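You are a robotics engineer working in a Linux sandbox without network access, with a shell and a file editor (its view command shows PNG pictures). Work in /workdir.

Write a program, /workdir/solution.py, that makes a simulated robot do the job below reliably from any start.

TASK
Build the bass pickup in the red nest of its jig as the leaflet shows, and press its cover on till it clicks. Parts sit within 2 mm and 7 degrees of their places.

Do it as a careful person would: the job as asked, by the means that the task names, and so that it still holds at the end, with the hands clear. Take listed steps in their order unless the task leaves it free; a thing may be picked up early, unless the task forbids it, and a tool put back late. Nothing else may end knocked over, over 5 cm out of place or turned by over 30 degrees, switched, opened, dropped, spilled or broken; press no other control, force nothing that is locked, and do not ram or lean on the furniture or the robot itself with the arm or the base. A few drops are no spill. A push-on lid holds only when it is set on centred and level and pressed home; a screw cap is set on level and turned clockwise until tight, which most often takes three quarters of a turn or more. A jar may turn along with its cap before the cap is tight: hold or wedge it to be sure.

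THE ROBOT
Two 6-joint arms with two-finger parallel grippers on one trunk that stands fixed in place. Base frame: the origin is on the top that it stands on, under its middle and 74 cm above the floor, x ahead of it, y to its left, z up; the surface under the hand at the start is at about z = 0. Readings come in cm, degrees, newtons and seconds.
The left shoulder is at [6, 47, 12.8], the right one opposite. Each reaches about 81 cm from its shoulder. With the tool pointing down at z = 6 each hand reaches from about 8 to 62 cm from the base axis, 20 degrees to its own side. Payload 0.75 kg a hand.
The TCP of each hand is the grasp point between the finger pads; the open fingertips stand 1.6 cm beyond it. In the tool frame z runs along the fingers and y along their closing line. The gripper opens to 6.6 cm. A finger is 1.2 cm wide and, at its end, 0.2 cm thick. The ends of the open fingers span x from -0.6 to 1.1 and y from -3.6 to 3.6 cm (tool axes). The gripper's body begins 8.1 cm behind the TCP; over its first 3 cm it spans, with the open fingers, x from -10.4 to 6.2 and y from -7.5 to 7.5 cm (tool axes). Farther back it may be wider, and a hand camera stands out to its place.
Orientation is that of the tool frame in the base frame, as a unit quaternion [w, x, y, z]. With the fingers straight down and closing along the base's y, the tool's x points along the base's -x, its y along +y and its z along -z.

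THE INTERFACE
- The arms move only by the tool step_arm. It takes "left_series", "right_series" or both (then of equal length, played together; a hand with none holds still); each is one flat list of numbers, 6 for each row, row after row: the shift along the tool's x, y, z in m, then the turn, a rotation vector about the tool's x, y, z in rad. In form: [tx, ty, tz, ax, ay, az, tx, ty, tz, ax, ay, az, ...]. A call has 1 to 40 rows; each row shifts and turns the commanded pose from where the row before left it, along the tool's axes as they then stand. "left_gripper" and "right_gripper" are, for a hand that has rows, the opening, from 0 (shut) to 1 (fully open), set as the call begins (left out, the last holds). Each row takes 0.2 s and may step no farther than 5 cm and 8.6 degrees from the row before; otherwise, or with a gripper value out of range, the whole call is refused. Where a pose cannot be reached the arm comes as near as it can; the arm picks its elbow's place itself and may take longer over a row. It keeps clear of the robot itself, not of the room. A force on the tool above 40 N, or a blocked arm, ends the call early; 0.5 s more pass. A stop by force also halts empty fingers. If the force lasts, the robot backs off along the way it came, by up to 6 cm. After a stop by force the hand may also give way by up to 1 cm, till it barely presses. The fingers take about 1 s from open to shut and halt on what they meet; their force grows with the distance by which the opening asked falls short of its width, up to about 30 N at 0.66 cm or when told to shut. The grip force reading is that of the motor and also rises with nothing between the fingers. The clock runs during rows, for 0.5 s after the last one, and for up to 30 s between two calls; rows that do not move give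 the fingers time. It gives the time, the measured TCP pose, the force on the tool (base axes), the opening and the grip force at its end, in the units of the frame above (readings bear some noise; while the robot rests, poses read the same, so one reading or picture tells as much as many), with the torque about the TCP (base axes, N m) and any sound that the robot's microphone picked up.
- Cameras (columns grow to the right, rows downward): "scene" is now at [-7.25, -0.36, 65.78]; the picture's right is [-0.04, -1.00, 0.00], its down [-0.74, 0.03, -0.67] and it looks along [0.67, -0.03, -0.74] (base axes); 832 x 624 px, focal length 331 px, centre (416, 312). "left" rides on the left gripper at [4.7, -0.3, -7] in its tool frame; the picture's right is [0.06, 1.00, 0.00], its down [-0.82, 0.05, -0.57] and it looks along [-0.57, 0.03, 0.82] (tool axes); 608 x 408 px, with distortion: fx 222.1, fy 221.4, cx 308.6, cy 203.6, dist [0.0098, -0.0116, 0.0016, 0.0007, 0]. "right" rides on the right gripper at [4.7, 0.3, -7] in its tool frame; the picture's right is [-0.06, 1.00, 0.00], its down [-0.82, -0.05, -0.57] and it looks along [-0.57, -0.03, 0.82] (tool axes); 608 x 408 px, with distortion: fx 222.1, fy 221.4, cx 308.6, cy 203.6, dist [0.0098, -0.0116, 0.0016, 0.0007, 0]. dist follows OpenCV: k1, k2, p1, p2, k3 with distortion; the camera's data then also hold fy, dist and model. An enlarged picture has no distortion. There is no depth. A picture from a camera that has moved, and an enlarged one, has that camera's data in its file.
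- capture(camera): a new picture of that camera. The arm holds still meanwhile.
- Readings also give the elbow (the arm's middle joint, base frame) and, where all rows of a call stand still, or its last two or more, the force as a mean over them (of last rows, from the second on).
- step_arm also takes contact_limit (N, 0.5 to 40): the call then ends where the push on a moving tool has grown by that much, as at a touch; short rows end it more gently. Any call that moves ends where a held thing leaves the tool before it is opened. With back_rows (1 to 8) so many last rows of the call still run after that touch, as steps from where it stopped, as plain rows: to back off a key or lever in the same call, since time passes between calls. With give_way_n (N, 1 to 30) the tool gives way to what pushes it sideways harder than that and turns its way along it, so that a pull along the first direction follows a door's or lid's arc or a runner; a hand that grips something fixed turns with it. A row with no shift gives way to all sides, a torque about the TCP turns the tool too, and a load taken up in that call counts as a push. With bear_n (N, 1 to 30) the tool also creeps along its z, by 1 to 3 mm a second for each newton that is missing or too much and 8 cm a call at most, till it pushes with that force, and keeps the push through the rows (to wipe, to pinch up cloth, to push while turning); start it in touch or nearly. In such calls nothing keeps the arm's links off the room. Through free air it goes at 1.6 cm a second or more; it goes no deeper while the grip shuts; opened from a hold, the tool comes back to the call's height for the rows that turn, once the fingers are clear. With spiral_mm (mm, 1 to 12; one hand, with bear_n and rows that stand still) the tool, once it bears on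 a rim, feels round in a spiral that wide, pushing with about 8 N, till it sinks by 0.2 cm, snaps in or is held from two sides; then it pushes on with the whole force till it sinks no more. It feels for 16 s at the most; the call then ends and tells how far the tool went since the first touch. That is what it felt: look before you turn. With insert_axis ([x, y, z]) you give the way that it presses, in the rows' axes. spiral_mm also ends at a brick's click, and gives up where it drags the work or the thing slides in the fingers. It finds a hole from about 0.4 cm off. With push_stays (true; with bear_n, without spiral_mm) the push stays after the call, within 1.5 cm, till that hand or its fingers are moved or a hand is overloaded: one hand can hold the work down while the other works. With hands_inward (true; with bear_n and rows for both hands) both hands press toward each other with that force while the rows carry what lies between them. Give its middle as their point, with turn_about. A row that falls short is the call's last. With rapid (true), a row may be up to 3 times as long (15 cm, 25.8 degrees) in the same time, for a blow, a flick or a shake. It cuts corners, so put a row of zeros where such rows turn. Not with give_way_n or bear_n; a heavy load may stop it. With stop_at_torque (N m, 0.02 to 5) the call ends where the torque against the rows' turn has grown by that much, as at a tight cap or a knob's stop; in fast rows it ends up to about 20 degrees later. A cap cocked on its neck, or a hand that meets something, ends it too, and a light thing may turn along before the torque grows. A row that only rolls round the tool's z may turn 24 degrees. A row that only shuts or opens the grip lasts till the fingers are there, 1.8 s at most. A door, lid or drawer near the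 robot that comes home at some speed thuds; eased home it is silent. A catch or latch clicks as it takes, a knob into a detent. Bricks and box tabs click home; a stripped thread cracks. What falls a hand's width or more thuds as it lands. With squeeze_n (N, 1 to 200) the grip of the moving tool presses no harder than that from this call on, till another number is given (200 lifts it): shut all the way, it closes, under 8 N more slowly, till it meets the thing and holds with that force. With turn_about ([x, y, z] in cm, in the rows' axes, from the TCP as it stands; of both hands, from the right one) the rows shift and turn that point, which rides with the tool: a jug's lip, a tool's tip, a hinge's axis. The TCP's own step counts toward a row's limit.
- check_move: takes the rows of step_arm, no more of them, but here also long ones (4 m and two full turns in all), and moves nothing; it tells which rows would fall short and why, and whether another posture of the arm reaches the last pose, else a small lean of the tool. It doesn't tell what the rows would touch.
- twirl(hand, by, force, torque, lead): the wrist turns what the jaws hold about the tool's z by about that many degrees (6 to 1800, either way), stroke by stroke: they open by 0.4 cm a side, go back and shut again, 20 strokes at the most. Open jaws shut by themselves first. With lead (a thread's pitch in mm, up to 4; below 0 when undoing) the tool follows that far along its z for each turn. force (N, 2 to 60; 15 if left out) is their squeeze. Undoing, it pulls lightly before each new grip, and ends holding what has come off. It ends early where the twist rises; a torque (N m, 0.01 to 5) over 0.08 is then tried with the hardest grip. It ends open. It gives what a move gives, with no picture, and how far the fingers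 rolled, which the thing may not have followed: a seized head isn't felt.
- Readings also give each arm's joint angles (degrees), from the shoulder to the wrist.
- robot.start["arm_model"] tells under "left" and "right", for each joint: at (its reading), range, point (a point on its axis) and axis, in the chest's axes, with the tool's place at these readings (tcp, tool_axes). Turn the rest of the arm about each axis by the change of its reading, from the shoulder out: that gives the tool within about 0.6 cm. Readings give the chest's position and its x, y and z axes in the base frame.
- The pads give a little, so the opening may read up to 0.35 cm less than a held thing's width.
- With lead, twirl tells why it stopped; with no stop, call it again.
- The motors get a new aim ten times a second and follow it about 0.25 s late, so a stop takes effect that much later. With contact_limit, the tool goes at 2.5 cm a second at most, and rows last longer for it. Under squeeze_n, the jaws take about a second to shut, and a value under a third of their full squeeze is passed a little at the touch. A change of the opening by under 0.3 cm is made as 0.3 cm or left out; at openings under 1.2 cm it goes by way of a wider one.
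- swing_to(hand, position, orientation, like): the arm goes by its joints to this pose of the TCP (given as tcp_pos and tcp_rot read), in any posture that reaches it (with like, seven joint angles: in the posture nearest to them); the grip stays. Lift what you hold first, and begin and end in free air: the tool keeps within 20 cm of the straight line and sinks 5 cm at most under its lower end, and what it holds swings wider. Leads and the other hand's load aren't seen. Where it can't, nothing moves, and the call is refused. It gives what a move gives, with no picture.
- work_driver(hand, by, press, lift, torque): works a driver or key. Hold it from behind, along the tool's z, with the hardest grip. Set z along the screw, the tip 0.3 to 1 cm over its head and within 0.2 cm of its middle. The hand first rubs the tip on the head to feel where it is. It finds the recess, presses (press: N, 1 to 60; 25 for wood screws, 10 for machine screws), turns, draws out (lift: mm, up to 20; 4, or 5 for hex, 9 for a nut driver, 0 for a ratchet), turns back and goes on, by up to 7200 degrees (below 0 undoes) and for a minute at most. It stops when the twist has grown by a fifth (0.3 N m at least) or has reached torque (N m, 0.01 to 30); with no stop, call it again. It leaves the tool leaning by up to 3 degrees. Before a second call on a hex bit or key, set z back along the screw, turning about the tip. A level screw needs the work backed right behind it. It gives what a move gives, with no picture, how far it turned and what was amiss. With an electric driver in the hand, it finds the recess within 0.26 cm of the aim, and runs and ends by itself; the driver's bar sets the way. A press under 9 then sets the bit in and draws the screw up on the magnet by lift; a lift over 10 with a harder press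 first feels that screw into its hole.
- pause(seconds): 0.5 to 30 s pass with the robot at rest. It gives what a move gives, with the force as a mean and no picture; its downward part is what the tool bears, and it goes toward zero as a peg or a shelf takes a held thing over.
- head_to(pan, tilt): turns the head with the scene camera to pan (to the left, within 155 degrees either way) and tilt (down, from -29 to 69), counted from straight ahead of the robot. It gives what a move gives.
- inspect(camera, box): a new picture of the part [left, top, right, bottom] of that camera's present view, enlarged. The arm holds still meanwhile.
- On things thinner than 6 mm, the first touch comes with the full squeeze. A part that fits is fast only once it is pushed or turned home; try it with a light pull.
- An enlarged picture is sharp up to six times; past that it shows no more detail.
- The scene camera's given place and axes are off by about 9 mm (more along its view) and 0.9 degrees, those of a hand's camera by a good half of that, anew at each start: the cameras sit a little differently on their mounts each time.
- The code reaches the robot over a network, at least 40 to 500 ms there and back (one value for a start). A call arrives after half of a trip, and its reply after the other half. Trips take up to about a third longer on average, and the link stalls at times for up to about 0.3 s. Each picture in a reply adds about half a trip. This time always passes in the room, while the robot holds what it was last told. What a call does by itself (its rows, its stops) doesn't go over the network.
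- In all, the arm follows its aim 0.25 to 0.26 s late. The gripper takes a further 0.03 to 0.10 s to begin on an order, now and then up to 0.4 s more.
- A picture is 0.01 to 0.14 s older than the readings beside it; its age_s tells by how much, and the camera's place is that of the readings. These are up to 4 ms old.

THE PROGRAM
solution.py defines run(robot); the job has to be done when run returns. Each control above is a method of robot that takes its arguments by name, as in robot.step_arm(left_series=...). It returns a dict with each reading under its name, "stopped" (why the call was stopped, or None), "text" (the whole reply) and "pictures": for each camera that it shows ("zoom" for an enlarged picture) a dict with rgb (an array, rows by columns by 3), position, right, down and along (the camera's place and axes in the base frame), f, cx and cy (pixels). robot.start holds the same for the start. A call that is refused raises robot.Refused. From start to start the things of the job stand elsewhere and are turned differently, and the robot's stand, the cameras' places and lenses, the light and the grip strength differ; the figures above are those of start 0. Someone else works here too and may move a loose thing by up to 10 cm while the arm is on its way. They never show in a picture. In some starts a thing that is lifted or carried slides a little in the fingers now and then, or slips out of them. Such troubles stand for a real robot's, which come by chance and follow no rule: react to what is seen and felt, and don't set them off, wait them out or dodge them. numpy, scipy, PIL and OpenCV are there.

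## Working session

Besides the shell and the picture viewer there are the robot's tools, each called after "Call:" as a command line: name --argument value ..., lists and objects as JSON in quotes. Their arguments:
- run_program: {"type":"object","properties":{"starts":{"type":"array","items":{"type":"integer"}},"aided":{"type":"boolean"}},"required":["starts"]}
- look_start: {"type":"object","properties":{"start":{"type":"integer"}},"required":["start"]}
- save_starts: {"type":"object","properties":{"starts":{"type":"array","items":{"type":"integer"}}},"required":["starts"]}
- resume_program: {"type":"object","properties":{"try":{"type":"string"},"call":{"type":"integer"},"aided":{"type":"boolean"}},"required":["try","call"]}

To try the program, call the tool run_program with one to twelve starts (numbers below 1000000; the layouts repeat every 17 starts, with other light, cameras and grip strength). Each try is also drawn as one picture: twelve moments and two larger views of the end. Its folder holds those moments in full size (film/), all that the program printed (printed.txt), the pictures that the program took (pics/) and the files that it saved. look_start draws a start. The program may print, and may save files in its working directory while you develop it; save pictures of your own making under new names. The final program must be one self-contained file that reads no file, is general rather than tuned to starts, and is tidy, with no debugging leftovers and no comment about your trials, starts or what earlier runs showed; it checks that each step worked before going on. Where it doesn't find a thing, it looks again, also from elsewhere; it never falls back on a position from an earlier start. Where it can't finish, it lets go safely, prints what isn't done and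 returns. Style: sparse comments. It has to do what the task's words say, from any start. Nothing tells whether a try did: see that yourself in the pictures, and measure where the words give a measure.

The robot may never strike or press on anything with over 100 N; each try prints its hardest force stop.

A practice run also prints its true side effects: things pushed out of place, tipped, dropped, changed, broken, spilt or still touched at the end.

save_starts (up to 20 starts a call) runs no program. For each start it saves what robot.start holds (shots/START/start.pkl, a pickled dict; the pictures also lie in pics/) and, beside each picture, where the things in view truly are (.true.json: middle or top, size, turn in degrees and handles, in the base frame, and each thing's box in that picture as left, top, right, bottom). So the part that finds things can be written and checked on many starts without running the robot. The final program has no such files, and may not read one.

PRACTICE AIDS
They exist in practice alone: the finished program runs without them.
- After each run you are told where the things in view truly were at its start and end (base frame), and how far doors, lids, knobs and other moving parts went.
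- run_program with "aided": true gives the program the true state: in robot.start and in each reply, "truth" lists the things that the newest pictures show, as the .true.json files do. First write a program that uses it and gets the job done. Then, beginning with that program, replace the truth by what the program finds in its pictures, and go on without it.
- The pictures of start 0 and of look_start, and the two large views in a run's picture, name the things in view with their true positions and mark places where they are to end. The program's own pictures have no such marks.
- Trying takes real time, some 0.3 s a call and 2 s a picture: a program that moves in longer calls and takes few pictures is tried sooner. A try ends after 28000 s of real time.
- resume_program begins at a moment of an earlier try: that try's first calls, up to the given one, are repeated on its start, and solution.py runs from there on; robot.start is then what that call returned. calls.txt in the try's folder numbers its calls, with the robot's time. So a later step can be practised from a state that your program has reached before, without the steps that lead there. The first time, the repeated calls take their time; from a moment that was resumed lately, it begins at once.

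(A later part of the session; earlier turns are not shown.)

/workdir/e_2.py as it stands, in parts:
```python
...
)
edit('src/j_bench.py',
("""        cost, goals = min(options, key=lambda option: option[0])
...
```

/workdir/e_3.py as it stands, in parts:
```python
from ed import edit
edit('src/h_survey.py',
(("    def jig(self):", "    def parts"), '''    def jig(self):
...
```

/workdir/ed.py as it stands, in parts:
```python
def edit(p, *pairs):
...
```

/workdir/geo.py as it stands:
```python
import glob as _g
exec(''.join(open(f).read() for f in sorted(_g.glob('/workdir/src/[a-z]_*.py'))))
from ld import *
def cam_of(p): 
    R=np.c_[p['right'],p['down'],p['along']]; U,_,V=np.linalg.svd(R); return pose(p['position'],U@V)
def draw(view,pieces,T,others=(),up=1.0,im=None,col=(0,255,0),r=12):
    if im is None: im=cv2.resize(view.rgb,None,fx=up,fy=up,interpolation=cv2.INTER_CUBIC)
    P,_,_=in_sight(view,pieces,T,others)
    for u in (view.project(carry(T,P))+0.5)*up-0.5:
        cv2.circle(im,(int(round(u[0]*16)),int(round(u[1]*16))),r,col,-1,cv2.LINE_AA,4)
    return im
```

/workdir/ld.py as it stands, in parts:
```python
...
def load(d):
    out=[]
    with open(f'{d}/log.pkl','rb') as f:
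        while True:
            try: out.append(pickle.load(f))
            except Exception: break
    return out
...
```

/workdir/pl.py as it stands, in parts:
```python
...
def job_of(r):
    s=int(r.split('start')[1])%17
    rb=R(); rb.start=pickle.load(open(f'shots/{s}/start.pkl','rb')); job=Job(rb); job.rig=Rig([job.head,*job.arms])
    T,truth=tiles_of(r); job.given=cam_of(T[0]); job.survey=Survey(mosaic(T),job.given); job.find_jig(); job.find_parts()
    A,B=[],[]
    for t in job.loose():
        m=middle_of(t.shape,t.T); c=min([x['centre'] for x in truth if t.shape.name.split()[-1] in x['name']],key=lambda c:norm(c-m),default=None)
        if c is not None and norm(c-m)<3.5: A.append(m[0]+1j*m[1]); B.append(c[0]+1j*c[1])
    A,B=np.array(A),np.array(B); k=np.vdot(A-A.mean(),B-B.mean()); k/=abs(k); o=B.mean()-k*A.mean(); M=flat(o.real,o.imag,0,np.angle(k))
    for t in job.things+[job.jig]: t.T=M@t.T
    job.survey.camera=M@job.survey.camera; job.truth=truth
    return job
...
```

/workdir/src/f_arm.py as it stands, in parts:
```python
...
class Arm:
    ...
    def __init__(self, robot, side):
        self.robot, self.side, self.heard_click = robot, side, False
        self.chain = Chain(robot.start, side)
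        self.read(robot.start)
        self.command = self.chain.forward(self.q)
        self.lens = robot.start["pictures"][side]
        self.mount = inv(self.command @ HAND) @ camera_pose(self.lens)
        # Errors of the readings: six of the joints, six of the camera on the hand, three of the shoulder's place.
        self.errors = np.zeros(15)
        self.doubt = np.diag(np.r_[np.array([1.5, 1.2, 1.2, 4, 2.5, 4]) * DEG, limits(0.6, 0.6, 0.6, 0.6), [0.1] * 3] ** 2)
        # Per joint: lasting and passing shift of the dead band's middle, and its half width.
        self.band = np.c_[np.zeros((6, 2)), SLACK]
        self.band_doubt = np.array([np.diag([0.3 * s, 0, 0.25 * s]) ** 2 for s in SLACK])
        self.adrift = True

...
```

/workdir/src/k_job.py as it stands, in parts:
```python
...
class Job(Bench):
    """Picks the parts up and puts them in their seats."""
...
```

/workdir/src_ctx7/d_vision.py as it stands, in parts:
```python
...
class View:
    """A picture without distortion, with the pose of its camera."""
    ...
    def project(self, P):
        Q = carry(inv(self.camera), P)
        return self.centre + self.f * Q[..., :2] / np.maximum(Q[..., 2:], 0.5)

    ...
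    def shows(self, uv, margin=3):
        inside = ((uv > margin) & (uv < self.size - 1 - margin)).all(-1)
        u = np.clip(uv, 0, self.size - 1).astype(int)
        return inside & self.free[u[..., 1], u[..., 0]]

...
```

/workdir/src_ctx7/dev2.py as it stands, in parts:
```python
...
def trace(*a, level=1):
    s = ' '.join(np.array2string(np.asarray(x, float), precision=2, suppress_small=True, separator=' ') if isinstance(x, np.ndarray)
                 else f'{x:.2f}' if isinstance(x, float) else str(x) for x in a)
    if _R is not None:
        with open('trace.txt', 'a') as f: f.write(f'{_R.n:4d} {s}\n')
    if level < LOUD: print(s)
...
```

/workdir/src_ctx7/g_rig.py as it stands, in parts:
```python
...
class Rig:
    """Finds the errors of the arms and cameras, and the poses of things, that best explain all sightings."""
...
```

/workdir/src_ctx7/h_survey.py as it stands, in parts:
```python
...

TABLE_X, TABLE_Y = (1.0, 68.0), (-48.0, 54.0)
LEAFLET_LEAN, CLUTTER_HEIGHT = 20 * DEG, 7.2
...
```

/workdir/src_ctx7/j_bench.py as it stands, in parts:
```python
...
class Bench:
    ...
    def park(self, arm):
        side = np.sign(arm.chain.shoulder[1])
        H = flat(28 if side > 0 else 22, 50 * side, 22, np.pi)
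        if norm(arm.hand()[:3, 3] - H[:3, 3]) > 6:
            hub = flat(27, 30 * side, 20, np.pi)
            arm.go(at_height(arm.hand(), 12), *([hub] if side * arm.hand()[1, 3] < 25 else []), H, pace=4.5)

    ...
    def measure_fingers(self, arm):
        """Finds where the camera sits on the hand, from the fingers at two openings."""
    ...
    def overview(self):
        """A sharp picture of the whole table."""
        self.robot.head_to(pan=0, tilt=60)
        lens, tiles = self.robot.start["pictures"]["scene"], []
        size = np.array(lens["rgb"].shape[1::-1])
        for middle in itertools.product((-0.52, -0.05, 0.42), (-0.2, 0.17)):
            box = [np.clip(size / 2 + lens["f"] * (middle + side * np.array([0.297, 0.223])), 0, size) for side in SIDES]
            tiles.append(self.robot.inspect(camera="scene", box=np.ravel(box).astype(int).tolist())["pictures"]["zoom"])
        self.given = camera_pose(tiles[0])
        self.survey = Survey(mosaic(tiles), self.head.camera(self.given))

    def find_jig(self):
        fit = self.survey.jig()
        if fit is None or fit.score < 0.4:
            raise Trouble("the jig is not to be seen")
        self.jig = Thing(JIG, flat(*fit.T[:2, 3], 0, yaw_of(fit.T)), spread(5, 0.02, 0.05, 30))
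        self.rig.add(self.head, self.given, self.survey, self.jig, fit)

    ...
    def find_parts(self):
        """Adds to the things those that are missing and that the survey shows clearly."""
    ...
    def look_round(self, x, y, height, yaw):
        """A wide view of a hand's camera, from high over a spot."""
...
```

View /workdir/v/sv_021_start13.png

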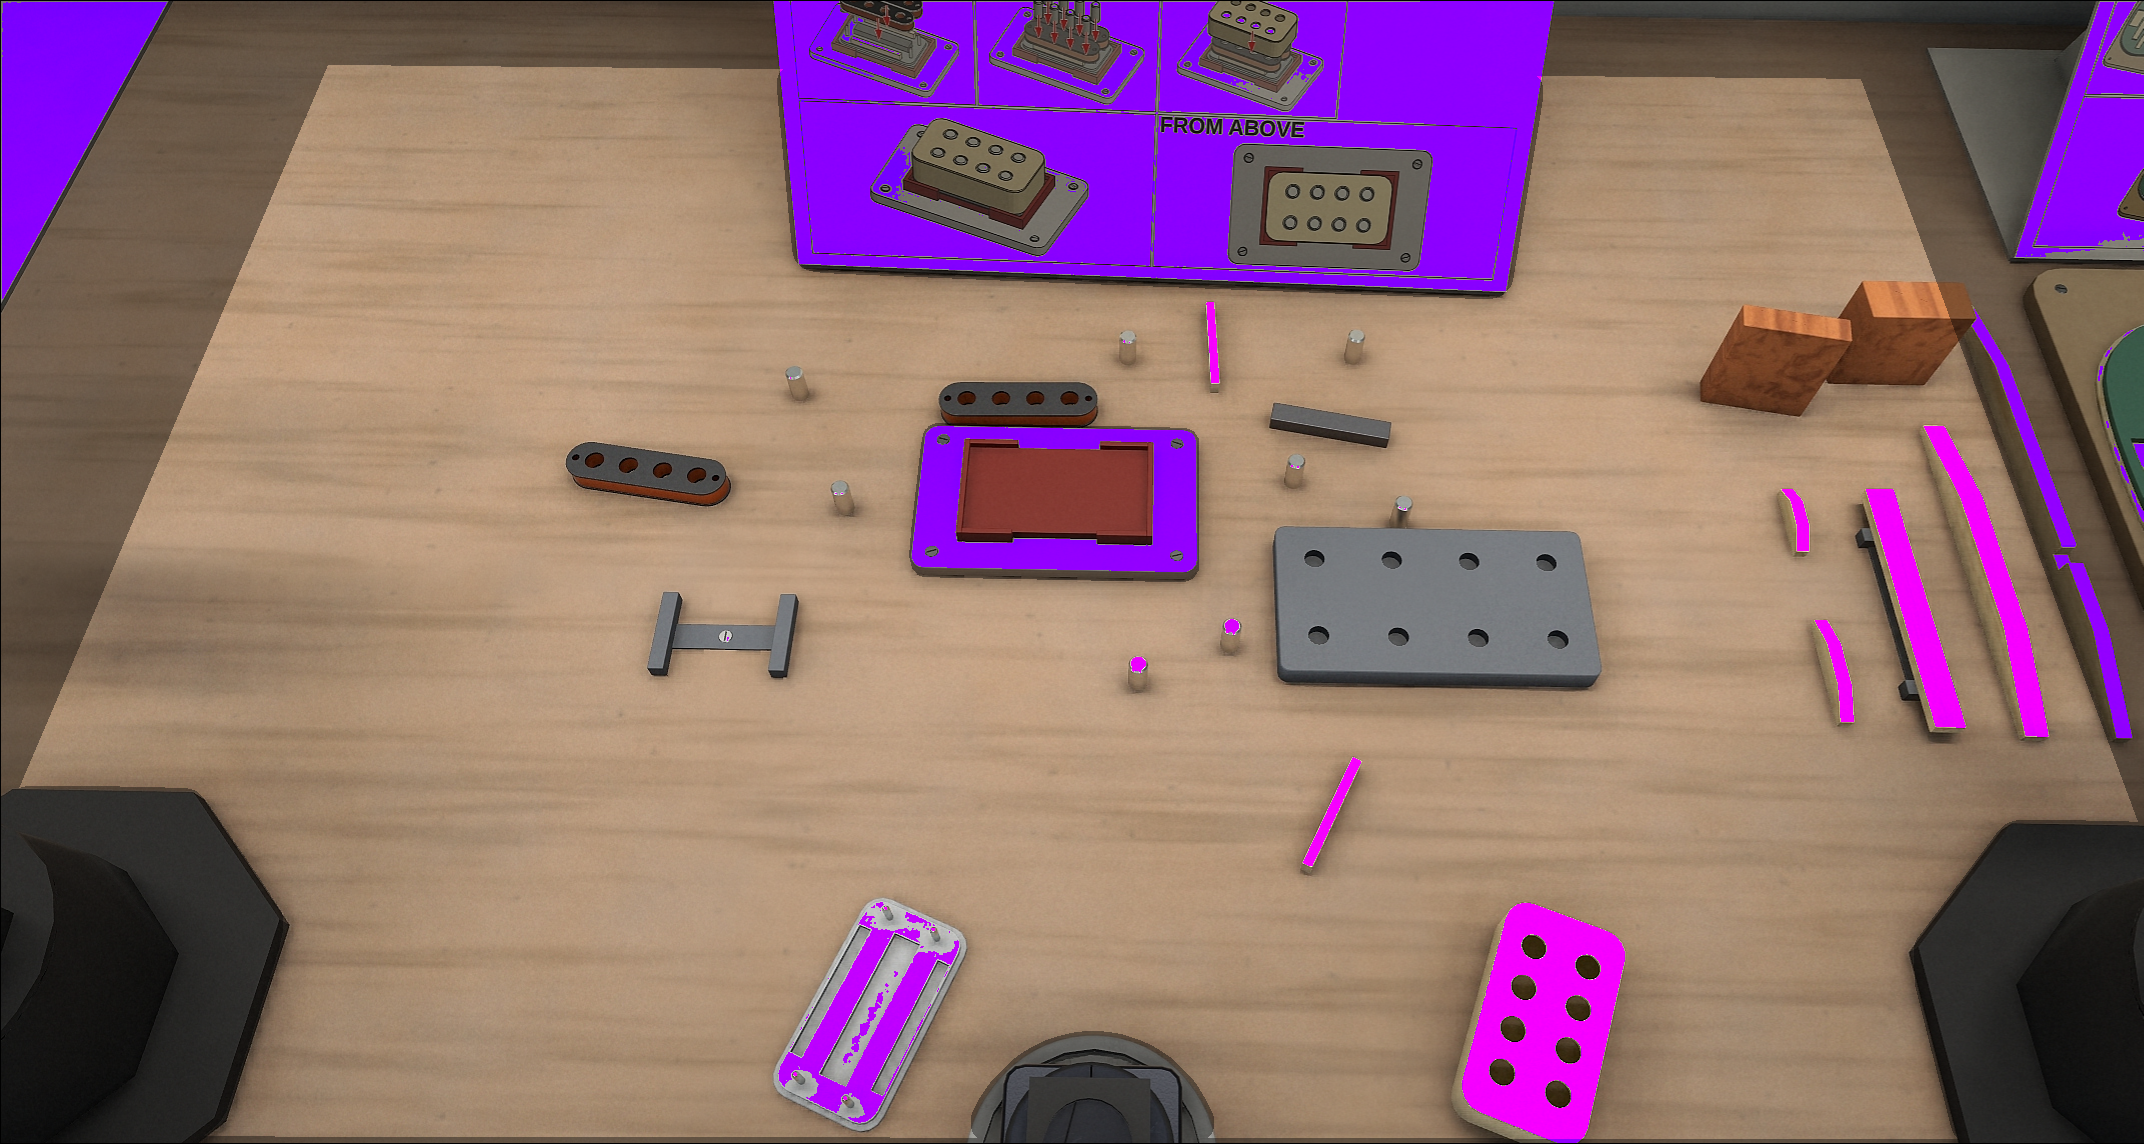

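View /workdir/v/sv_021_start21.png

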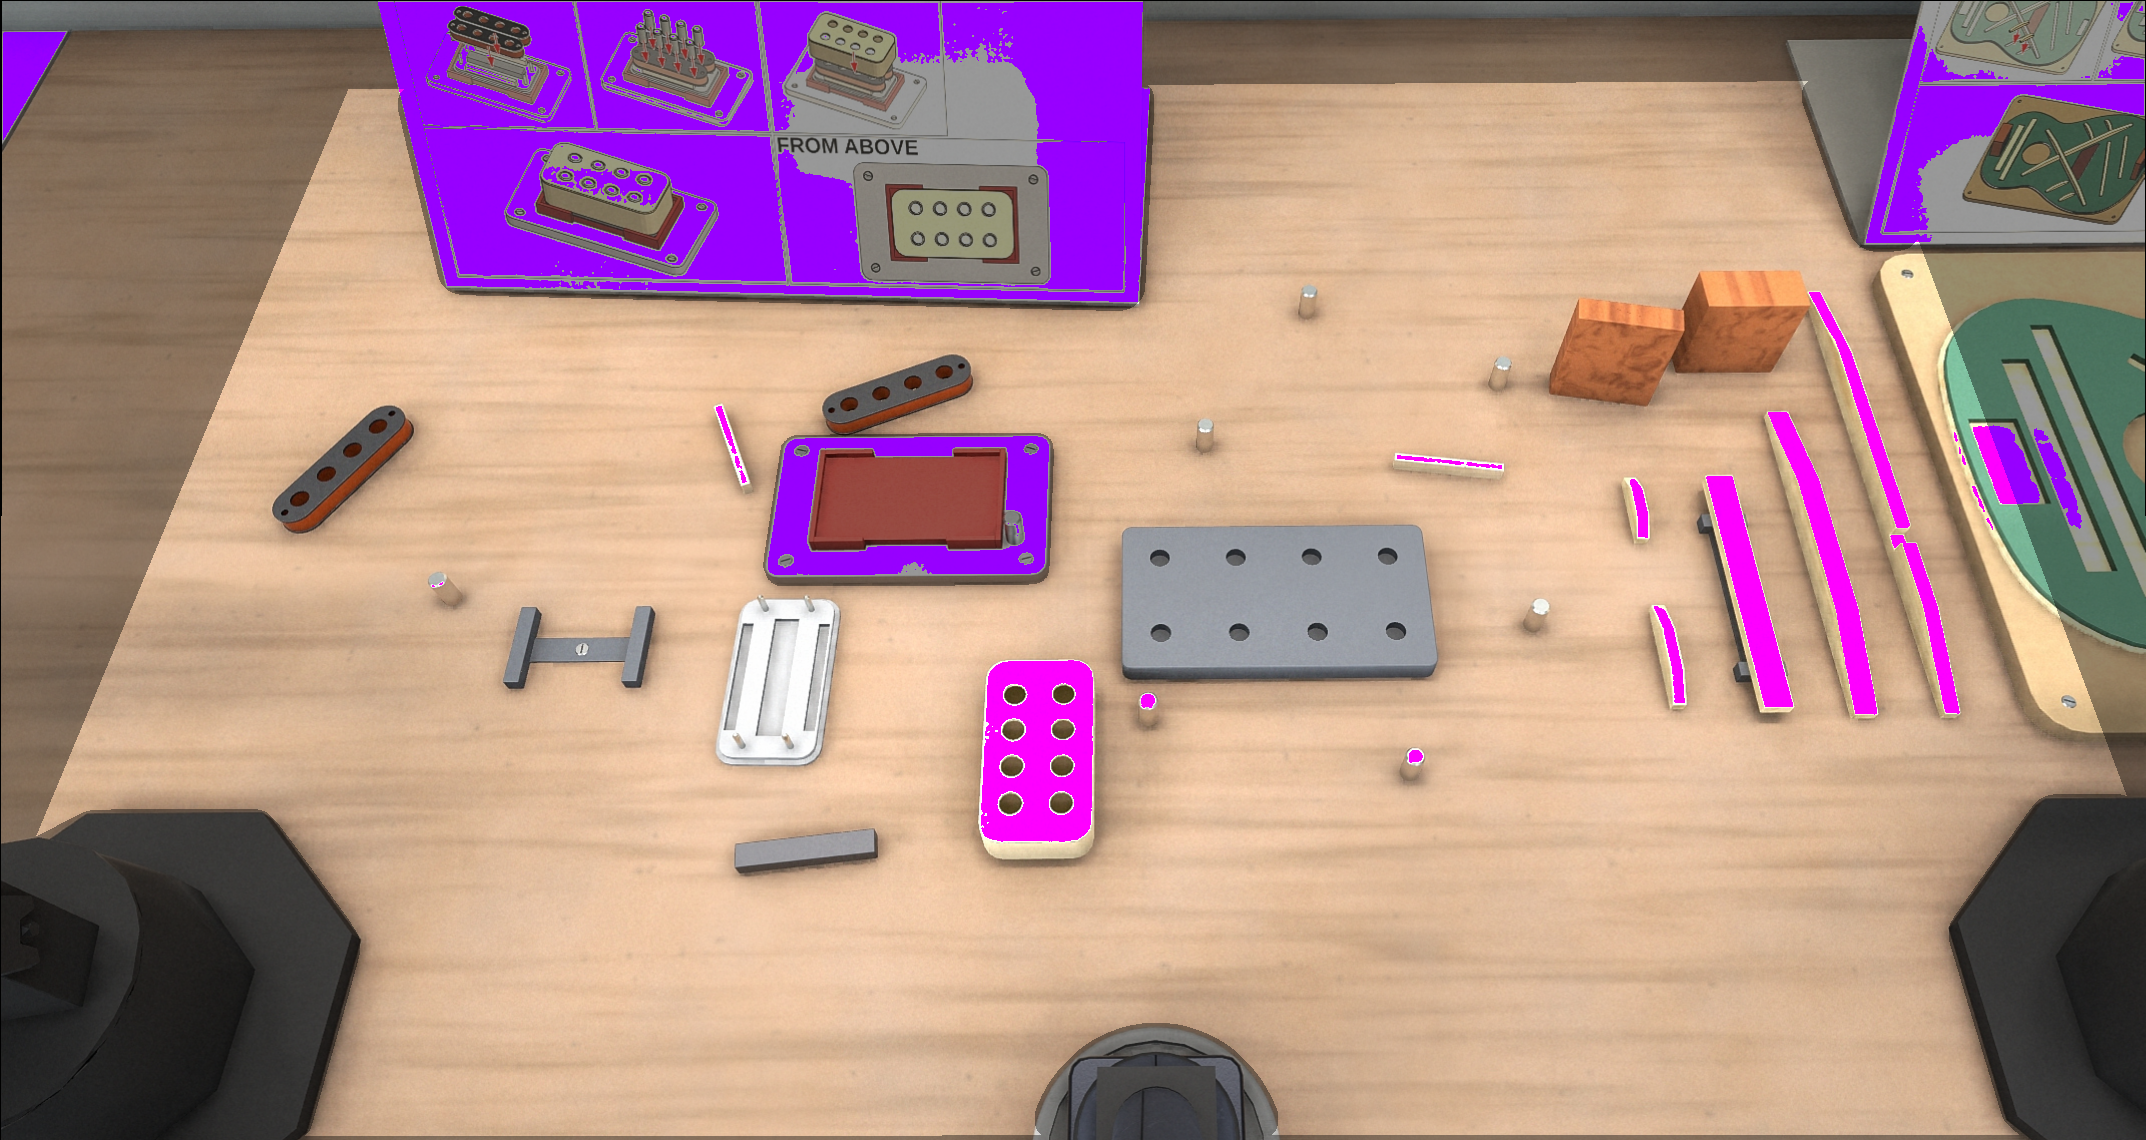

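Call:
save_starts --starts '[100,101,102,103,104,105,106,107,108,109,110,111,112,113,114,115,116,117,118,119]'

```text
shots/100: start.pkl, pics/000_scene.true.json, pics/000_right.true.json, pics/000_left.true.json
shots/101: start.pkl, pics/000_scene.true.json, pics/000_right.true.json, pics/000_left.true.json
shots/102: start.pkl, pics/000_scene.true.json, pics/000_right.true.json, pics/000_left.true.json
shots/103: start.pkl, pics/000_scene.true.json, pics/000_right.true.json, pics/000_left.true.json
shots/104: start.pkl, pics/000_scene.true.json, pics/000_right.true.json, pics/000_left.true.json
shots/105: start.pkl, pics/000_scene.true.json, pics/000_right.true.json, pics/000_left.true.json
shots/106: start.pkl, pics/000_scene.true.json, pics/000_right.true.json, pics/000_left.true.json
shots/107: start.pkl, pics/000_scene.true.json, pics/000_right.true.json, pics/000_left.true.json
shots/108: start.pkl, pics/000_scene.true.json, pics/000_right.true.json, pics/000_left.true.json
shots/109: start.pkl, pics/000_scene.true.json, pics/000_right.true.json, pics/000_left.true.json
shots/110: start.pkl, pics/000_scene.true.json, pics/000_right.true.json, pics/000_left.true.json
shots/111: start.pkl, pics/000_scene.true.json, pics/000_right.true.json, pics/000_left.true.json
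shots/112: start.pkl, pics/000_scene.true.json, pics/000_right.true.json, pics/000_left.true.json
shots/113: start.pkl, pics/000_scene.true.json, pics/000_right.true.json, pics/000_left.true.json
shots/114: start.pkl, pics/000_scene.true.json, pics/000_right.true.json, pics/000_left.true.json
shots/115: start.pkl, pics/000_scene.true.json, pics/000_right.true.json, pics/000_left.true.json
shots/116: start.pkl, pics/000_scene.true.json, pics/000_right.true.json, pics/000_left.true.json
shots/117: start.pkl, pics/000_scene.true.json, pics/000_right.true.json, pics/000_left.true.json
shots/118: start.pkl, pics/000_scene.true.json, pics/000_right.true.json, pics/000_left.true.json
shots/119: start.pkl, pics/000_scene.true.json, pics/000_right.true.json, pics/000_left.true.json
```

```bash
cd /workdir; python3 - <<'E'
import glob,re,collections,numpy as np
S=collections.defaultdict(list)
for f in sorted(glob.glob('runs/02*/trace.txt')+glob.glob('runs/01[78]*/trace.txt')):
    rows=collections.defaultdict(list)
    for l in open(f):
        m=re.match(r' *(\d+) +sight (\w+).*? (\d\.\d\d) (\d+) ',l)
        if m and m.group(2)!='jig': rows[(int(m.group(1)),m.group(2))].append(float(m.group(3)))
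    for (n,s),v in rows.items(): S[s].append((max(v),f.split('/')[1],n))
for s,v in S.items():
    v.sort(); a=np.array([x[0] for x in v]); print(s,len(v),'median',np.median(a),' '.join(f"{x:.2f}@{r[1:3]}_{r[9:]}:{n}" for x,r,n in v[:34] if x<0.72))
E
```

```text
base 53 median 0.86 
magnet 49 median 0.85 0.02@18_5:103 0.10@17_10:78 0.62@18_5:115 0.70@20_5:74
spacer 105 median 0.93 0.02@17_16:168 0.02@21_15:175 0.39@21_21:217 0.48@21_21:208 0.57@21_19:150 0.62@21_21:195 0.63@21_21:185 0.63@21_21:227 0.63@21_21:237 0.64@21_21:211 0.65@21_21:213 0.65@21_21:215 0.68@21_21:205
coil 79 median 0.88 0.04@20_8:222 0.12@21_19:213
pole 320 median 0.8 0.12@18_1:508 0.34@18_1:477 0.43@18_1:493 0.54@20_5:278 0.55@18_1:412 0.57@18_1:410 0.57@20_5:423 0.61@18_1:268 0.61@20_8:469 0.61@21_11:311 0.62@18_9:210 0.63@17_10:457 0.63@21_11:313 0.64@17_10:455 0.64@18_9:322 0.64@20_5:402 0.64@21_26:222 0.66@20_1:243 0.66@20_1:440 0.66@20_5:404 0.66@21_13:390 0.66@21_26:224 0.67@18_9:241 0.67@20_1:336 0.67@20_3:256 0.67@20_5:250 0.67@20_5:335 0.68@18_1:240 0.68@18_1:293 0.68@18_9:413 0.68@20_5:280 0.68@20_5:337 0.68@20_5:425 0.69@20_3:225
cover 40 median 0.93 0.07@21_13:71 0.07@21_26:462 0.10@21_13:106 0.17@21_13:109 0.28@21_13:93 0.29@21_13:74
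```

Call:
save_starts --starts '[120,121,122,123,124,125,126,127,128,129,130,131,132,133,134,135,136,137,138,139]'

```text
shots/120: start.pkl, pics/000_scene.true.json, pics/000_right.true.json, pics/000_left.true.json
shots/121: start.pkl, pics/000_scene.true.json, pics/000_right.true.json, pics/000_left.true.json
shots/122: start.pkl, pics/000_scene.true.json, pics/000_right.true.json, pics/000_left.true.json
shots/123: start.pkl, pics/000_scene.true.json, pics/000_right.true.json, pics/000_left.true.json
shots/124: start.pkl, pics/000_scene.true.json, pics/000_right.true.json, pics/000_left.true.json
shots/125: start.pkl, pics/000_scene.true.json, pics/000_right.true.json, pics/000_left.true.json
shots/126: start.pkl, pics/000_scene.true.json, pics/000_right.true.json, pics/000_left.true.json
shots/127: start.pkl, pics/000_scene.true.json, pics/000_right.true.json, pics/000_left.true.json
shots/128: start.pkl, pics/000_scene.true.json, pics/000_right.true.json, pics/000_left.true.json
shots/129: start.pkl, pics/000_scene.true.json, pics/000_right.true.json, pics/000_left.true.json
shots/130: start.pkl, pics/000_scene.true.json, pics/000_right.true.json, pics/000_left.true.json
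shots/131: start.pkl, pics/000_scene.true.json, pics/000_right.true.json, pics/000_left.true.json
shots/132: start.pkl, pics/000_scene.true.json, pics/000_right.true.json, pics/000_left.true.json
shots/133: start.pkl, pics/000_scene.true.json, pics/000_right.true.json, pics/000_left.true.json
shots/134: start.pkl, pics/000_scene.true.json, pics/000_right.true.json, pics/000_left.true.json
shots/135: start.pkl, pics/000_scene.true.json, pics/000_right.true.json, pics/000_left.true.json
shots/136: start.pkl, pics/000_scene.true.json, pics/000_right.true.json, pics/000_left.true.json
shots/137: start.pkl, pics/000_scene.true.json, pics/000_right.true.json, pics/000_left.true.json
shots/138: start.pkl, pics/000_scene.true.json, pics/000_right.true.json, pics/000_left.true.json
shots/139: start.pkl, pics/000_scene.true.json, pics/000_right.true.json, pics/000_left.true.json
```

Call:
save_starts --starts '[140,141,142,143,144,145,146,147,148,149,150,151,152,153,154,155,156,157,158,21]'

```text
shots/140: start.pkl, pics/000_scene.true.json, pics/000_right.true.json, pics/000_left.true.json
shots/141: start.pkl, pics/000_scene.true.json, pics/000_right.true.json, pics/000_left.true.json
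shots/142: start.pkl, pics/000_scene.true.json, pics/000_right.true.json, pics/000_left.true.json
shots/143: start.pkl, pics/000_scene.true.json, pics/000_right.true.json, pics/000_left.true.json
shots/144: start.pkl, pics/000_scene.true.json, pics/000_right.true.json, pics/000_left.true.json
shots/145: start.pkl, pics/000_scene.true.json, pics/000_right.true.json, pics/000_left.true.json
shots/146: start.pkl, pics/000_scene.true.json, pics/000_right.true.json, pics/000_left.true.json
shots/147: start.pkl, pics/000_scene.true.json, pics/000_right.true.json, pics/000_left.true.json
shots/148: start.pkl, pics/000_scene.true.json, pics/000_right.true.json, pics/000_left.true.json
shots/149: start.pkl, pics/000_scene.true.json, pics/000_right.true.json, pics/000_left.true.json
shots/150: start.pkl, pics/000_scene.true.json, pics/000_right.true.json, pics/000_left.true.json
shots/151: start.pkl, pics/000_scene.true.json, pics/000_right.true.json, pics/000_left.true.json
shots/152: start.pkl, pics/000_scene.true.json, pics/000_right.true.json, pics/000_left.true.json
shots/153: start.pkl, pics/000_scene.true.json, pics/000_right.true.json, pics/000_left.true.json
shots/154: start.pkl, pics/000_scene.true.json, pics/000_right.true.json, pics/000_left.true.json
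shots/155: start.pkl, pics/000_scene.true.json, pics/000_right.true.json, pics/000_left.true.json
shots/156: start.pkl, pics/000_scene.true.json, pics/000_right.true.json, pics/000_left.true.json
shots/157: start.pkl, pics/000_scene.true.json, pics/000_right.true.json, pics/000_left.true.json
shots/158: start.pkl, pics/000_scene.true.json, pics/000_right.true.json, pics/000_left.true.json
shots/21: start.pkl, pics/000_scene.true.json, pics/000_right.true.json, pics/000_left.true.json
```

```bash
cd /workdir; grep -E "^ *(14[89]|15[0-3]) " runs/021_start19/trace.txt | cut -c1-170 | head -14; cat > li.py <<'E'
from sv import *
import os,pickle
rows=[]
for s in sorted(int(x) for x in os.listdir('shots')):
    st=pickle.load(open(f'shots/{s}/start.pkl','rb')); p=st['pictures']['scene']; V=View(p,cam_of(p))
    g=np.stack(np.meshgrid(np.arange(10,30,.5),np.arange(-25,25,.5)),-1).reshape(-1,2); uv=V.project(np.c_[g,np.zeros(len(g))]); uv=uv[V.shows(uv)].astype(int)
    c=p['rgb'][uv[:,1],uv[:,0]].astype(float); c=c[c.sum(1)>np.percentile(c.sum(1),35)]; w=np.median(c,0)
    g=p['rgb'][:,:,1].astype(np.float32); noise=np.median(np.abs((g-cv2.blur(g,(3,3)))[uv[:,1],uv[:,0]]))
    h=[np.median(st['pictures'][k]['rgb'][:150].reshape(-1,3),0) for k in ('left','right')]
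    rows.append((s,w,np.log(w[0]/w[2]),noise,h))
for name,key in (('bright',lambda r:r[1].sum()),('warm',lambda r:r[2]),('green',lambda r:r[1][1]**2/r[1][0]/r[1][2]),('noise',lambda r:r[3])):
    R=sorted(rows,key=key); print(name,' '.join(f"{r[0]}:{r[1].astype(int).tolist() if name!='noise' else round(float(r[3]),1)}" for r in R[:4]+R[-6:]).replace(', ',','))
E
python3 li.py
```

```text
 148  sight spacer 0.78 178 11.52 [-2.47  2.37 -0.28 -0.4   1.02 -0.48]
 148  sight spacer 0.81 178 1.42 [-3.69 -0.55 -4.2   0.14  0.51 -0.67]
 150  sight spacer 0.57 175 0.57 [-0.01  0.34 -0.05  0.11 -0.01 -0.09]
 150   trim 0 [-0.18  0.4  -0.04  0.05 -0.07 -0.34]
 151   sink 0.70 0.67 [0.41 0.57]
 152   sink 0.70 0.66 [0.54 0.32]
 153   sink 0.24 0.28 [-0.21 -0.31]
bright 149:[118,94,76] 115:[118,100,85] 104:[129,104,86] 6:[130,108,86] 102:[189,162,134] 145:[199,162,129] 120:[203,166,129] 125:[195,167,145] 21:[201,169,139] 100:[215,177,148]
warm 121:[168,155,140] 5:[157,145,130] 155:[145,134,118] 107:[155,140,123] 149:[118,94,76] 109:[152,123,97] 120:[203,166,129] 14:[194,156,123] 116:[172,142,109] 157:[196,131,100]
green 157:[196,131,100] 146:[167,140,122] 11:[157,135,120] 117:[184,158,140] 151:[181,155,125] 2:[169,146,118] 1:[168,144,115] 116:[172,142,109] 148:[173,152,124] 124:[154,142,119]
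noise 8:0.8 137:0.8 142:0.8 123:0.9 130:1.7 147:1.7 13:1.8 108:1.8 21:2.0 105:2.0
```

```bash
cd /workdir; python3 - <<'E'
from ed import edit
edit('src/j_bench.py',("pan=0, tilt=60","pan=0, tilt=64"),("(-0.2, 0.17)","(-0.2, 0.2)"))
edit('src/h_survey.py',("(1.0, 68.0)","(-3.0, 66.0)"))
E
cat > src/e8.py <<'E'

def _run(robot):
    job = Job(robot)
    for arm in job.arms:
        job.park(arm)
    job.overview()
    for a in job.arms:
        job.measure_fingers(a)
    job.rig = Rig([job.head, *job.arms])
    job.find_jig()
    job.find_parts()
    job.look_round(24, -14, 20, np.pi)
E
python3 build.py src/e8.py
```

```text
2169 lines
```

Call:
run_program --starts '[100,125,120,149,115,157,121,105]' --aided true

```text
start 100: the program ran to its end; ended at 47 s after 24 calls; force stops 0; side effects: none; picture: runs/025_start100/film.png
truly, at the start (base frame, cm): pickup base plate middle [19.3, 6.8, 1.0], turned -13.0 degrees; bar magnet middle [44.4, -1.8, 0.5], turned -91.0 degrees; maple spacer middle [43.1, -16.3, 0.5], turned -44.0 degrees; wound coil middle [42.7, 25.0, 0.6], turned -136.0 degrees; maple spacer middle [38.3, -33.6, 0.5], turned 95.0 degrees; wound coil middle [33.0, 34.2, 0.6], turned -141.0 degrees; pole piece middle [32.6, -18.1, 1.1], turned -171.0 degrees; pole piece middle [33.2, 13.5, 1.1], turned 95.0 degrees; pole piece middle [29.4, 16.8, 1.1], turned 0.0 degrees; pole piece middle [30.4, -26.8, 1.1], turned -144.0 degrees; pole piece middle [21.7, -30.9, 1.1], turned -163.0 degrees; pole piece middle [37.1, -10.6, 1.1], turned 76.0 degrees; pole piece middle [38.2, 10.2, 1.9], turned 12.0 degrees; pole piece middle [14.7, -14.7, 1.1], turned -103.0 degrees; pickup cover middle [14.4, -25.2, 1.2], turned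 -127.0 degrees; leaflet middle [60.1, 8.1, 13.3], turned -89.0 degrees
truly, at the end (base frame, cm): pickup base plate middle [19.3, 6.8, 1.0], turned -13.0 degrees; bar magnet middle [44.4, -1.8, 0.5], turned -91.0 degrees; maple spacer middle [43.1, -16.3, 0.5], turned -44.0 degrees; wound coil middle [42.7, 25.0, 0.6], turned -136.0 degrees; maple spacer middle [38.3, -33.6, 0.5], turned 95.0 degrees; wound coil middle [33.0, 34.2, 0.6], turned -141.0 degrees; pole piece middle [32.6, -18.1, 1.1], turned -171.0 degrees; pole piece middle [33.2, 13.5, 1.1], turned 95.0 degrees; pole piece middle [29.4, 16.8, 1.1], turned 0.0 degrees; pole piece middle [30.4, -26.8, 1.1], turned -144.0 degrees; pole piece middle [21.7, -30.9, 1.1], turned -163.0 degrees; pole piece middle [37.1, -10.6, 1.1], turned 76.0 degrees; pole piece middle [38.2, 10.2, 1.9], turned 12.0 degrees; pole piece middle [14.7, -14.7, 1.1], turned -103.0 degrees; pickup cover middle [14.4, -25.2, 1.2], turned -127.0 degrees; long finger brace middle [24.4, -36.5, 0.6], turned 0.0 degrees
calls 25 real 54s cpu 10s

start 125: the program ran to its end; ended at 39 s after 24 calls; force stops 0; side effects: none; picture: runs/025_start125/film.png
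truly, at the start (base frame, cm): pickup base plate middle [15.8, 21.8, 1.0], turned 170.0 degrees; bar magnet middle [18.3, 10.3, 0.5], turned 96.0 degrees; maple spacer middle [41.8, 10.8, 0.5], turned -99.0 degrees; wound coil middle [11.2, -2.3, 0.6], turned 169.0 degrees; maple spacer middle [50.2, -26.8, 0.5], turned 46.0 degrees; wound coil middle [39.9, -5.2, 0.6], turned 71.0 degrees; pole piece middle [35.0, 13.8, 1.1], turned 179.0 degrees; pole piece middle [21.5, 9.7, 1.1], turned -19.0 degrees; pole piece middle [23.4, 6.9, 1.1], turned 33.0 degrees; pole piece middle [48.2, 0.7, 1.1], turned -98.0 degrees; pole piece middle [36.3, 16.7, 1.1], turned -98.0 degrees; pole piece middle [28.0, -32.6, 1.1], turned 35.0 degrees; pole piece middle [40.1, -14.9, 1.1], turned 112.0 degrees; pole piece middle [33.9, -11.2, 1.1], turned 106.0 degrees; pickup cover middle [14.7, -19.5, 1.2], turned -41.0 degrees; leaflet middle [61.1, 10.6, 13.3], turned -93.0 degrees
truly, at the end (base frame, cm): pickup base plate middle [15.8, 21.8, 1.0], turned 170.0 degrees; bar magnet middle [18.3, 10.3, 0.5], turned 96.0 degrees; maple spacer middle [41.8, 10.8, 0.5], turned -99.0 degrees; wound coil middle [11.2, -2.3, 0.6], turned 169.0 degrees; maple spacer middle [50.2, -26.8, 0.5], turned 46.0 degrees; wound coil middle [39.9, -5.2, 0.6], turned 71.0 degrees; pole piece middle [35.0, 13.8, 1.1], turned 179.0 degrees; pole piece middle [21.5, 9.7, 1.1], turned -19.0 degrees; pole piece middle [23.4, 6.9, 1.1], turned 33.0 degrees; pole piece middle [48.2, 0.7, 1.1], turned -98.0 degrees; pole piece middle [36.3, 16.7, 1.1], turned -98.0 degrees; pole piece middle [28.0, -32.6, 1.1], turned 35.0 degrees; pole piece middle [40.1, -14.9, 1.1], turned 112.0 degrees; pole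 piece middle [33.9, -11.2, 1.1], turned 106.0 degrees; pickup cover middle [14.7, -19.5, 1.2], turned -41.0 degrees; long finger brace middle [24.4, -36.5, 0.6], turned 0.0 degrees
calls 25 real 45s cpu 10s

start 120: the program ran to its end; ended at 42 s after 24 calls; force stops 0; side effects: none; picture: runs/025_start120/film.png
truly, at the start (base frame, cm): pickup base plate middle [39.4, 7.3, 1.8], turned 140.0 degrees; bar magnet middle [37.4, 12.7, 0.5], turned 142.0 degrees; maple spacer middle [36.6, -26.0, 0.5], turned -18.0 degrees; wound coil middle [8.4, 0.7, 0.6], turned -80.0 degrees; maple spacer middle [14.4, -9.5, 0.5], turned -34.0 degrees; wound coil middle [34.0, 25.9, 0.6], turned 65.0 degrees; pole piece middle [22.4, 4.2, 1.1], turned -27.0 degrees; pole piece middle [23.5, -10.5, 1.1], turned 57.0 degrees; pole piece middle [16.2, -15.6, 1.1], turned -89.0 degrees; pole piece middle [15.2, -0.4, 1.1], turned 10.0 degrees; pole piece middle [45.3, -3.4, 1.1], turned 73.0 degrees; pole piece middle [29.6, -34.5, 1.1], turned 98.0 degrees; pole piece middle [48.0, -21.6, 1.1], turned -85.0 degrees; pole piece middle [30.2, -13.0, 1.1], turned -99.0 degrees; pickup cover middle [45.7, -14.2, 1.2], turned -90.0 degrees; leaflet middle [60.8, 0.5, 13.3], turned -92.0 degrees
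truly, at the end (base frame, cm): pickup base plate middle [39.4, 7.3, 1.8], turned 140.0 degrees; bar magnet middle [37.4, 12.7, 0.5], turned 142.0 degrees; maple spacer middle [36.6, -26.0, 0.5], turned -18.0 degrees; wound coil middle [8.4, 0.7, 0.6], turned -80.0 degrees; maple spacer middle [14.4, -9.5, 0.5], turned -34.0 degrees; wound coil middle [34.0, 25.9, 0.6], turned 65.0 degrees; pole piece middle [22.4, 4.2, 1.1], turned -27.0 degrees; pole piece middle [23.5, -10.5, 1.1], turned 57.0 degrees; pole piece middle [16.2, -15.6, 1.1], turned -89.0 degrees; pole piece middle [15.2, -0.4, 1.1], turned 10.0 degrees; pole piece middle [45.3, -3.4, 1.1], turned 73.0 degrees; pole piece middle [29.6, -34.5, 1.1], turned 98.0 degrees; pole piece middle [48.0, -21.6, 1.1], turned -85.0 degrees; pole piece middle [30.2, -13.0, 1.1], turned -99.0 degrees; pickup cover middle [45.7, -14.2, 1.2], turned -90.0 degrees; long finger brace middle [24.4, -41.5, 0.6], turned 0.0 degrees
calls 25 real 57s cpu 10s

start 149: the program ran to its end; ended at 42 s after 24 calls; force stops 0; side effects: none; picture: runs/025_start149/film.png
truly, at the start (base frame, cm): pickup base plate middle [6.9, 10.0, 1.0], turned -23.0 degrees; bar magnet middle [39.2, -11.9, 0.5], turned -101.0 degrees; maple spacer middle [16.3, -10.8, 0.5], turned -26.0 degrees; wound coil middle [35.0, 25.1, 0.6], turned 81.0 degrees; maple spacer middle [44.7, -5.4, 0.5], turned -178.0 degrees; wound coil middle [40.1, 5.4, 0.6], turned 91.0 degrees; pole piece middle [41.0, 17.8, 1.1], turned -164.0 degrees; pole piece middle [44.3, -13.5, 1.1], turned -87.0 degrees; pole piece middle [25.5, -6.1, 1.1], turned 165.0 degrees; pole piece middle [33.4, 14.4, 1.1], turned 128.0 degrees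; pole piece middle [44.0, -0.6, 1.1], turned 169.0 degrees; pole piece middle [33.0, -15.3, 1.1], turned 18.0 degrees; pole piece middle [35.6, -9.7, 1.1], turned -125.0 degrees; pickup cover middle [6.5, -19.2, 1.2], turned 159.0 degrees; leaflet middle [59.4, -2.1, 13.3], turned -92.0 degrees; end block middle [41.9, -36.0, 3.3], turned -10.0 degrees
truly, at the end (base frame, cm): pickup base plate middle [6.9, 10.0, 1.0], turned -23.0 degrees; bar magnet middle [39.2, -11.9, 0.5], turned -101.0 degrees; maple spacer middle [16.3, -10.8, 0.5], turned -26.0 degrees; wound coil middle [35.0, 25.1, 0.6], turned 81.0 degrees; maple spacer middle [44.7, -5.4, 0.5], turned -178.0 degrees; wound coil middle [40.1, 5.4, 0.6], turned 91.0 degrees; pole piece middle [41.0, 17.8, 1.1], turned -164.0 degrees; pole piece middle [44.3, -13.5, 1.1], turned -87.0 degrees; pole piece middle [23.3, -1.5, 1.1], turned -110.0 degrees; pole piece middle [25.5, -6.1, 1.1], turned 165.0 degrees; pole piece middle [33.4, 14.4, 1.1], turned 128.0 degrees; pole piece middle [44.0, -0.6, 1.1], turned 169.0 degrees; pole piece middle [33.0, -15.3, 1.1], turned 18.0 degrees; pole piece middle [35.6, -9.7, 1.1], turned -125.0 degrees; pickup cover middle [6.5, -19.2, 1.2], turned 159.0 degrees; long finger brace middle [24.4, -36.5, 0.6], turned 0.0 degrees
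calls 25 real 56s cpu 9s

start 115: the program ran to its end; ended at 42 s after 24 calls; force stops 0; side effects: none; picture: runs/025_start115/film.png
truly, at the start (base frame, cm): pickup base plate middle [6.9, 10.0, 1.0], turned -23.0 degrees; bar magnet middle [39.2, -11.9, 0.5], turned -101.0 degrees; maple spacer middle [16.3, -10.8, 0.5], turned -26.0 degrees; wound coil middle [35.0, 25.1, 0.6], turned 81.0 degrees; maple spacer middle [44.7, -5.4, 0.5], turned -178.0 degrees; wound coil middle [40.1, 5.4, 0.6], turned 91.0 degrees; pole piece middle [41.0, 17.8, 1.1], turned -164.0 degrees; pole piece middle [44.3, -13.5, 1.1], turned -87.0 degrees; pole piece middle [23.3, -1.5, 1.1], turned -110.0 degrees; pole piece middle [25.5, -6.1, 1.1], turned 166.0 degrees; pole piece middle [33.4, 14.4, 1.1], turned 128.0 degrees; pole piece middle [44.0, -0.6, 1.1], turned 169.0 degrees; pole piece middle [33.0, -15.3, 1.1], turned 18.0 degrees; pole piece middle [35.6, -9.7, 1.1], turned -125.0 degrees; pickup cover middle [6.5, -19.2, 1.2], turned 159.0 degrees; leaflet middle [59.4, -2.1, 13.3], turned -92.0 degrees
truly, at the end (base frame, cm): pickup base plate middle [6.9, 10.0, 1.0], turned -23.0 degrees; bar magnet middle [39.2, -11.9, 0.5], turned -101.0 degrees; maple spacer middle [16.3, -10.8, 0.5], turned -26.0 degrees; wound coil middle [35.0, 25.1, 0.6], turned 81.0 degrees; maple spacer middle [44.7, -5.4, 0.5], turned -178.0 degrees; wound coil middle [40.1, 5.4, 0.6], turned 91.0 degrees; pole piece middle [41.0, 17.8, 1.1], turned -164.0 degrees; pole piece middle [44.3, -13.5, 1.1], turned -87.0 degrees; pole piece middle [23.3, -1.5, 1.1], turned -110.0 degrees; pole piece middle [25.5, -6.1, 1.1], turned 166.0 degrees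; pole piece middle [33.4, 14.4, 1.1], turned 128.0 degrees; pole piece middle [44.0, -0.6, 1.1], turned 169.0 degrees; pole piece middle [33.0, -15.3, 1.1], turned 18.0 degrees; pole piece middle [35.6, -9.7, 1.1], turned -125.0 degrees; pickup cover middle [6.5, -19.2, 1.2], turned 159.0 degrees; long finger brace middle [24.4, -36.5, 0.6], turned 0.0 degrees
calls 25 real 53s cpu 9s

start 157: the program ran to its end; ended at 42 s after 24 calls; force stops 0; side effects: none; picture: runs/025_start157/film.png
truly, at the start (base frame, cm): pickup base plate middle [23.5, 19.0, 1.0], turned -1.0 degrees; bar magnet middle [14.2, 16.5, 0.5], turned -84.0 degrees; maple spacer middle [36.3, -16.6, 0.5], turned 82.0 degrees; wound coil middle [41.6, 14.4, 0.6], turned -66.0 degrees; maple spacer middle [38.0, 23.4, 0.5], turned 23.0 degrees; wound coil middle [36.7, 44.8, 0.6], turned -31.0 degrees; pole piece middle [47.9, -9.5, 1.1], turned 43.0 degrees; pole piece middle [28.6, 37.0, 1.1], turned 11.0 degrees; pole piece middle [21.3, 0.2, 1.1], turned -127.0 degrees; pole piece middle [18.2, -12.6, 1.1], turned 77.0 degrees; pole piece middle [26.4, -19.9, 1.1], turned -119.0 degrees; pole piece middle [42.4, -20.2, 1.1], turned -140.0 degrees; pole piece middle [31.6, 7.2, 1.9], turned 170.0 degrees; pole piece middle [38.1, -3.1, 1.1], turned -130.0 degrees; pickup cover middle [18.7, 5.5, 1.2], turned -180.0 degrees; leaflet middle [58.9, 21.1, 13.3], turned -92.0 degrees
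truly, at the end (base frame, cm): pickup base plate middle [23.5, 19.0, 1.0], turned -1.0 degrees; bar magnet middle [14.2, 16.5, 0.5], turned -84.0 degrees; maple spacer middle [36.3, -16.6, 0.5], turned 82.0 degrees; wound coil middle [41.6, 14.4, 0.6], turned -66.0 degrees; maple spacer middle [38.0, 23.4, 0.5], turned 23.0 degrees; wound coil middle [36.7, 44.8, 0.6], turned -31.0 degrees; pole piece middle [47.9, -9.5, 1.1], turned 43.0 degrees; pole piece middle [28.6, 37.0, 1.1], turned 11.0 degrees; pole piece middle [21.3, 0.2, 1.1], turned -127.0 degrees; pole piece middle [18.2, -12.6, 1.1], turned 77.0 degrees; pole piece middle [26.4, -19.9, 1.1], turned -119.0 degrees; pole piece middle [42.4, -20.2, 1.1], turned -140.0 degrees; pole piece middle [31.6, 7.2, 1.9], turned 170.0 degrees; pole piece middle [38.1, -3.1, 1.1], turned -130.0 degrees; pickup cover middle [18.7, 5.5, 1.2], turned -180.0 degrees; long finger brace middle [24.4, -26.5, 0.6], turned 0.0 degrees
calls 25 real 54s cpu 11s

start 121: the program ran to its end; ended at 36 s after 24 calls; force stops 0; side effects: none; picture: runs/025_start121/film.png
truly, at the start (base frame, cm): pickup base plate middle [20.3, 20.8, 1.4], turned -108.0 degrees; bar magnet middle [23.2, 9.9, 0.5], turned 123.0 degrees; maple spacer middle [21.8, 0.1, 0.5], turned -72.0 degrees; wound coil middle [44.6, 4.1, 0.6], turned 128.0 degrees; maple spacer middle [22.6, -14.0, 0.5], turned 88.0 degrees; wound coil middle [33.3, 23.5, 0.6], turned 159.0 degrees; pole piece middle [37.3, -9.4, 1.1], turned 175.0 degrees; pole piece middle [36.3, 13.4, 1.1], turned -15.0 degrees; pole piece middle [29.5, -29.2, 1.1], turned 117.0 degrees; pole piece middle [31.1, -7.7, 1.1], turned 170.0 degrees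; pole piece middle [14.4, -7.0, 1.1], turned -171.0 degrees; pole piece middle [37.6, 3.7, 1.9], turned 65.0 degrees; pole piece middle [19.5, -9.8, 1.1], turned -169.0 degrees; pole piece middle [17.1, -21.5, 1.1], turned -153.0 degrees; pickup cover middle [41.5, -16.9, 1.2], turned -58.0 degrees; leaflet middle [59.6, -5.3, 13.3], turned -91.0 degrees
truly, at the end (base frame, cm): pickup base plate middle [20.3, 20.8, 1.4], turned -108.0 degrees; bar magnet middle [23.2, 9.9, 0.5], turned 123.0 degrees; maple spacer middle [21.8, 0.1, 0.5], turned -72.0 degrees; wound coil middle [44.6, 4.1, 0.6], turned 128.0 degrees; maple spacer middle [22.6, -14.0, 0.5], turned 88.0 degrees; wound coil middle [33.3, 23.5, 0.6], turned 159.0 degrees; pole piece middle [37.3, -9.4, 1.1], turned 175.0 degrees; pole piece middle [36.3, 13.4, 1.1], turned -15.0 degrees; pole piece middle [29.5, -29.2, 1.1], turned 117.0 degrees; pole piece middle [31.1, -7.7, 1.1], turned 170.0 degrees; pole piece middle [14.4, -7.0, 1.1], turned -171.0 degrees; pole piece middle [37.6, 3.7, 1.9], turned 65.0 degrees; pole piece middle [19.5, -9.8, 1.1], turned -169.0 degrees; pole piece middle [17.1, -21.5, 1.1], turned -153.0 degrees; pickup cover middle [41.5, -16.9, 1.2], turned -58.0 degrees; long finger brace middle [24.4, -36.5, 0.6], turned 0.0 degrees
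calls 25 real 50s cpu 9s

start 105: the program ran to its end; ended at 38 s after 24 calls; force stops 0; side effects: none; picture: runs/025_start105/film.png
truly, at the start (base frame, cm): pickup base plate middle [9.7, 18.2, 1.0], turned -102.0 degrees; bar magnet middle [26.8, -0.5, 0.5], turned -95.0 degrees; maple spacer middle [21.6, 2.9, 0.5], turned -78.0 degrees; wound coil middle [14.9, 1.5, 0.6], turned 56.0 degrees; maple spacer middle [42.7, -0.9, 0.5], turned 52.0 degrees; wound coil middle [32.9, 23.8, 0.6], turned 55.0 degrees; pole piece middle [40.9, -8.9, 1.1], turned 117.0 degrees; pole piece middle [11.0, -5.5, 1.1], turned -82.0 degrees; pole piece middle [20.5, -7.1, 1.1], turned 138.0 degrees; pole piece middle [34.4, -16.3, 1.1], turned -126.0 degrees; pole piece middle [45.7, -8.9, 1.1], turned 147.0 degrees; pole piece middle [17.6, -24.2, 1.1], turned 8.0 degrees; pole piece middle [37.3, -15.6, 1.1], turned -34.0 degrees; pole piece middle [37.0, -25.1, 1.1], turned -157.0 degrees; pickup cover middle [46.6, -18.2, 1.2], turned -86.0 degrees; leaflet middle [62.2, 8.3, 13.3], turned -92.0 degrees
truly, at the end (base frame, cm): pickup base plate middle [9.7, 18.2, 1.0], turned -102.0 degrees; bar magnet middle [26.8, -0.5, 0.5], turned -95.0 degrees; maple spacer middle [21.6, 2.9, 0.5], turned -78.0 degrees; wound coil middle [14.9, 1.5, 0.6], turned 56.0 degrees; maple spacer middle [42.7, -0.9, 0.5], turned 52.0 degrees; wound coil middle [32.9, 23.8, 0.6], turned 55.0 degrees; pole piece middle [40.9, -8.9, 1.1], turned 117.0 degrees; pole piece middle [11.0, -5.5, 1.1], turned -82.0 degrees; pole piece middle [20.5, -7.1, 1.1], turned 138.0 degrees; pole piece middle [34.4, -16.3, 1.1], turned -126.0 degrees; pole piece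 middle [45.7, -8.9, 1.1], turned 147.0 degrees; pole piece middle [17.6, -24.2, 1.1], turned 8.0 degrees; pole piece middle [37.3, -15.6, 1.1], turned -34.0 degrees; pole piece middle [37.0, -25.1, 1.1], turned -157.0 degrees; pickup cover middle [46.6, -18.2, 1.2], turned -86.0 degrees; long finger brace middle [24.4, -36.5, 0.6], turned 0.0 degrees
calls 25 real 52s cpu 9s
```

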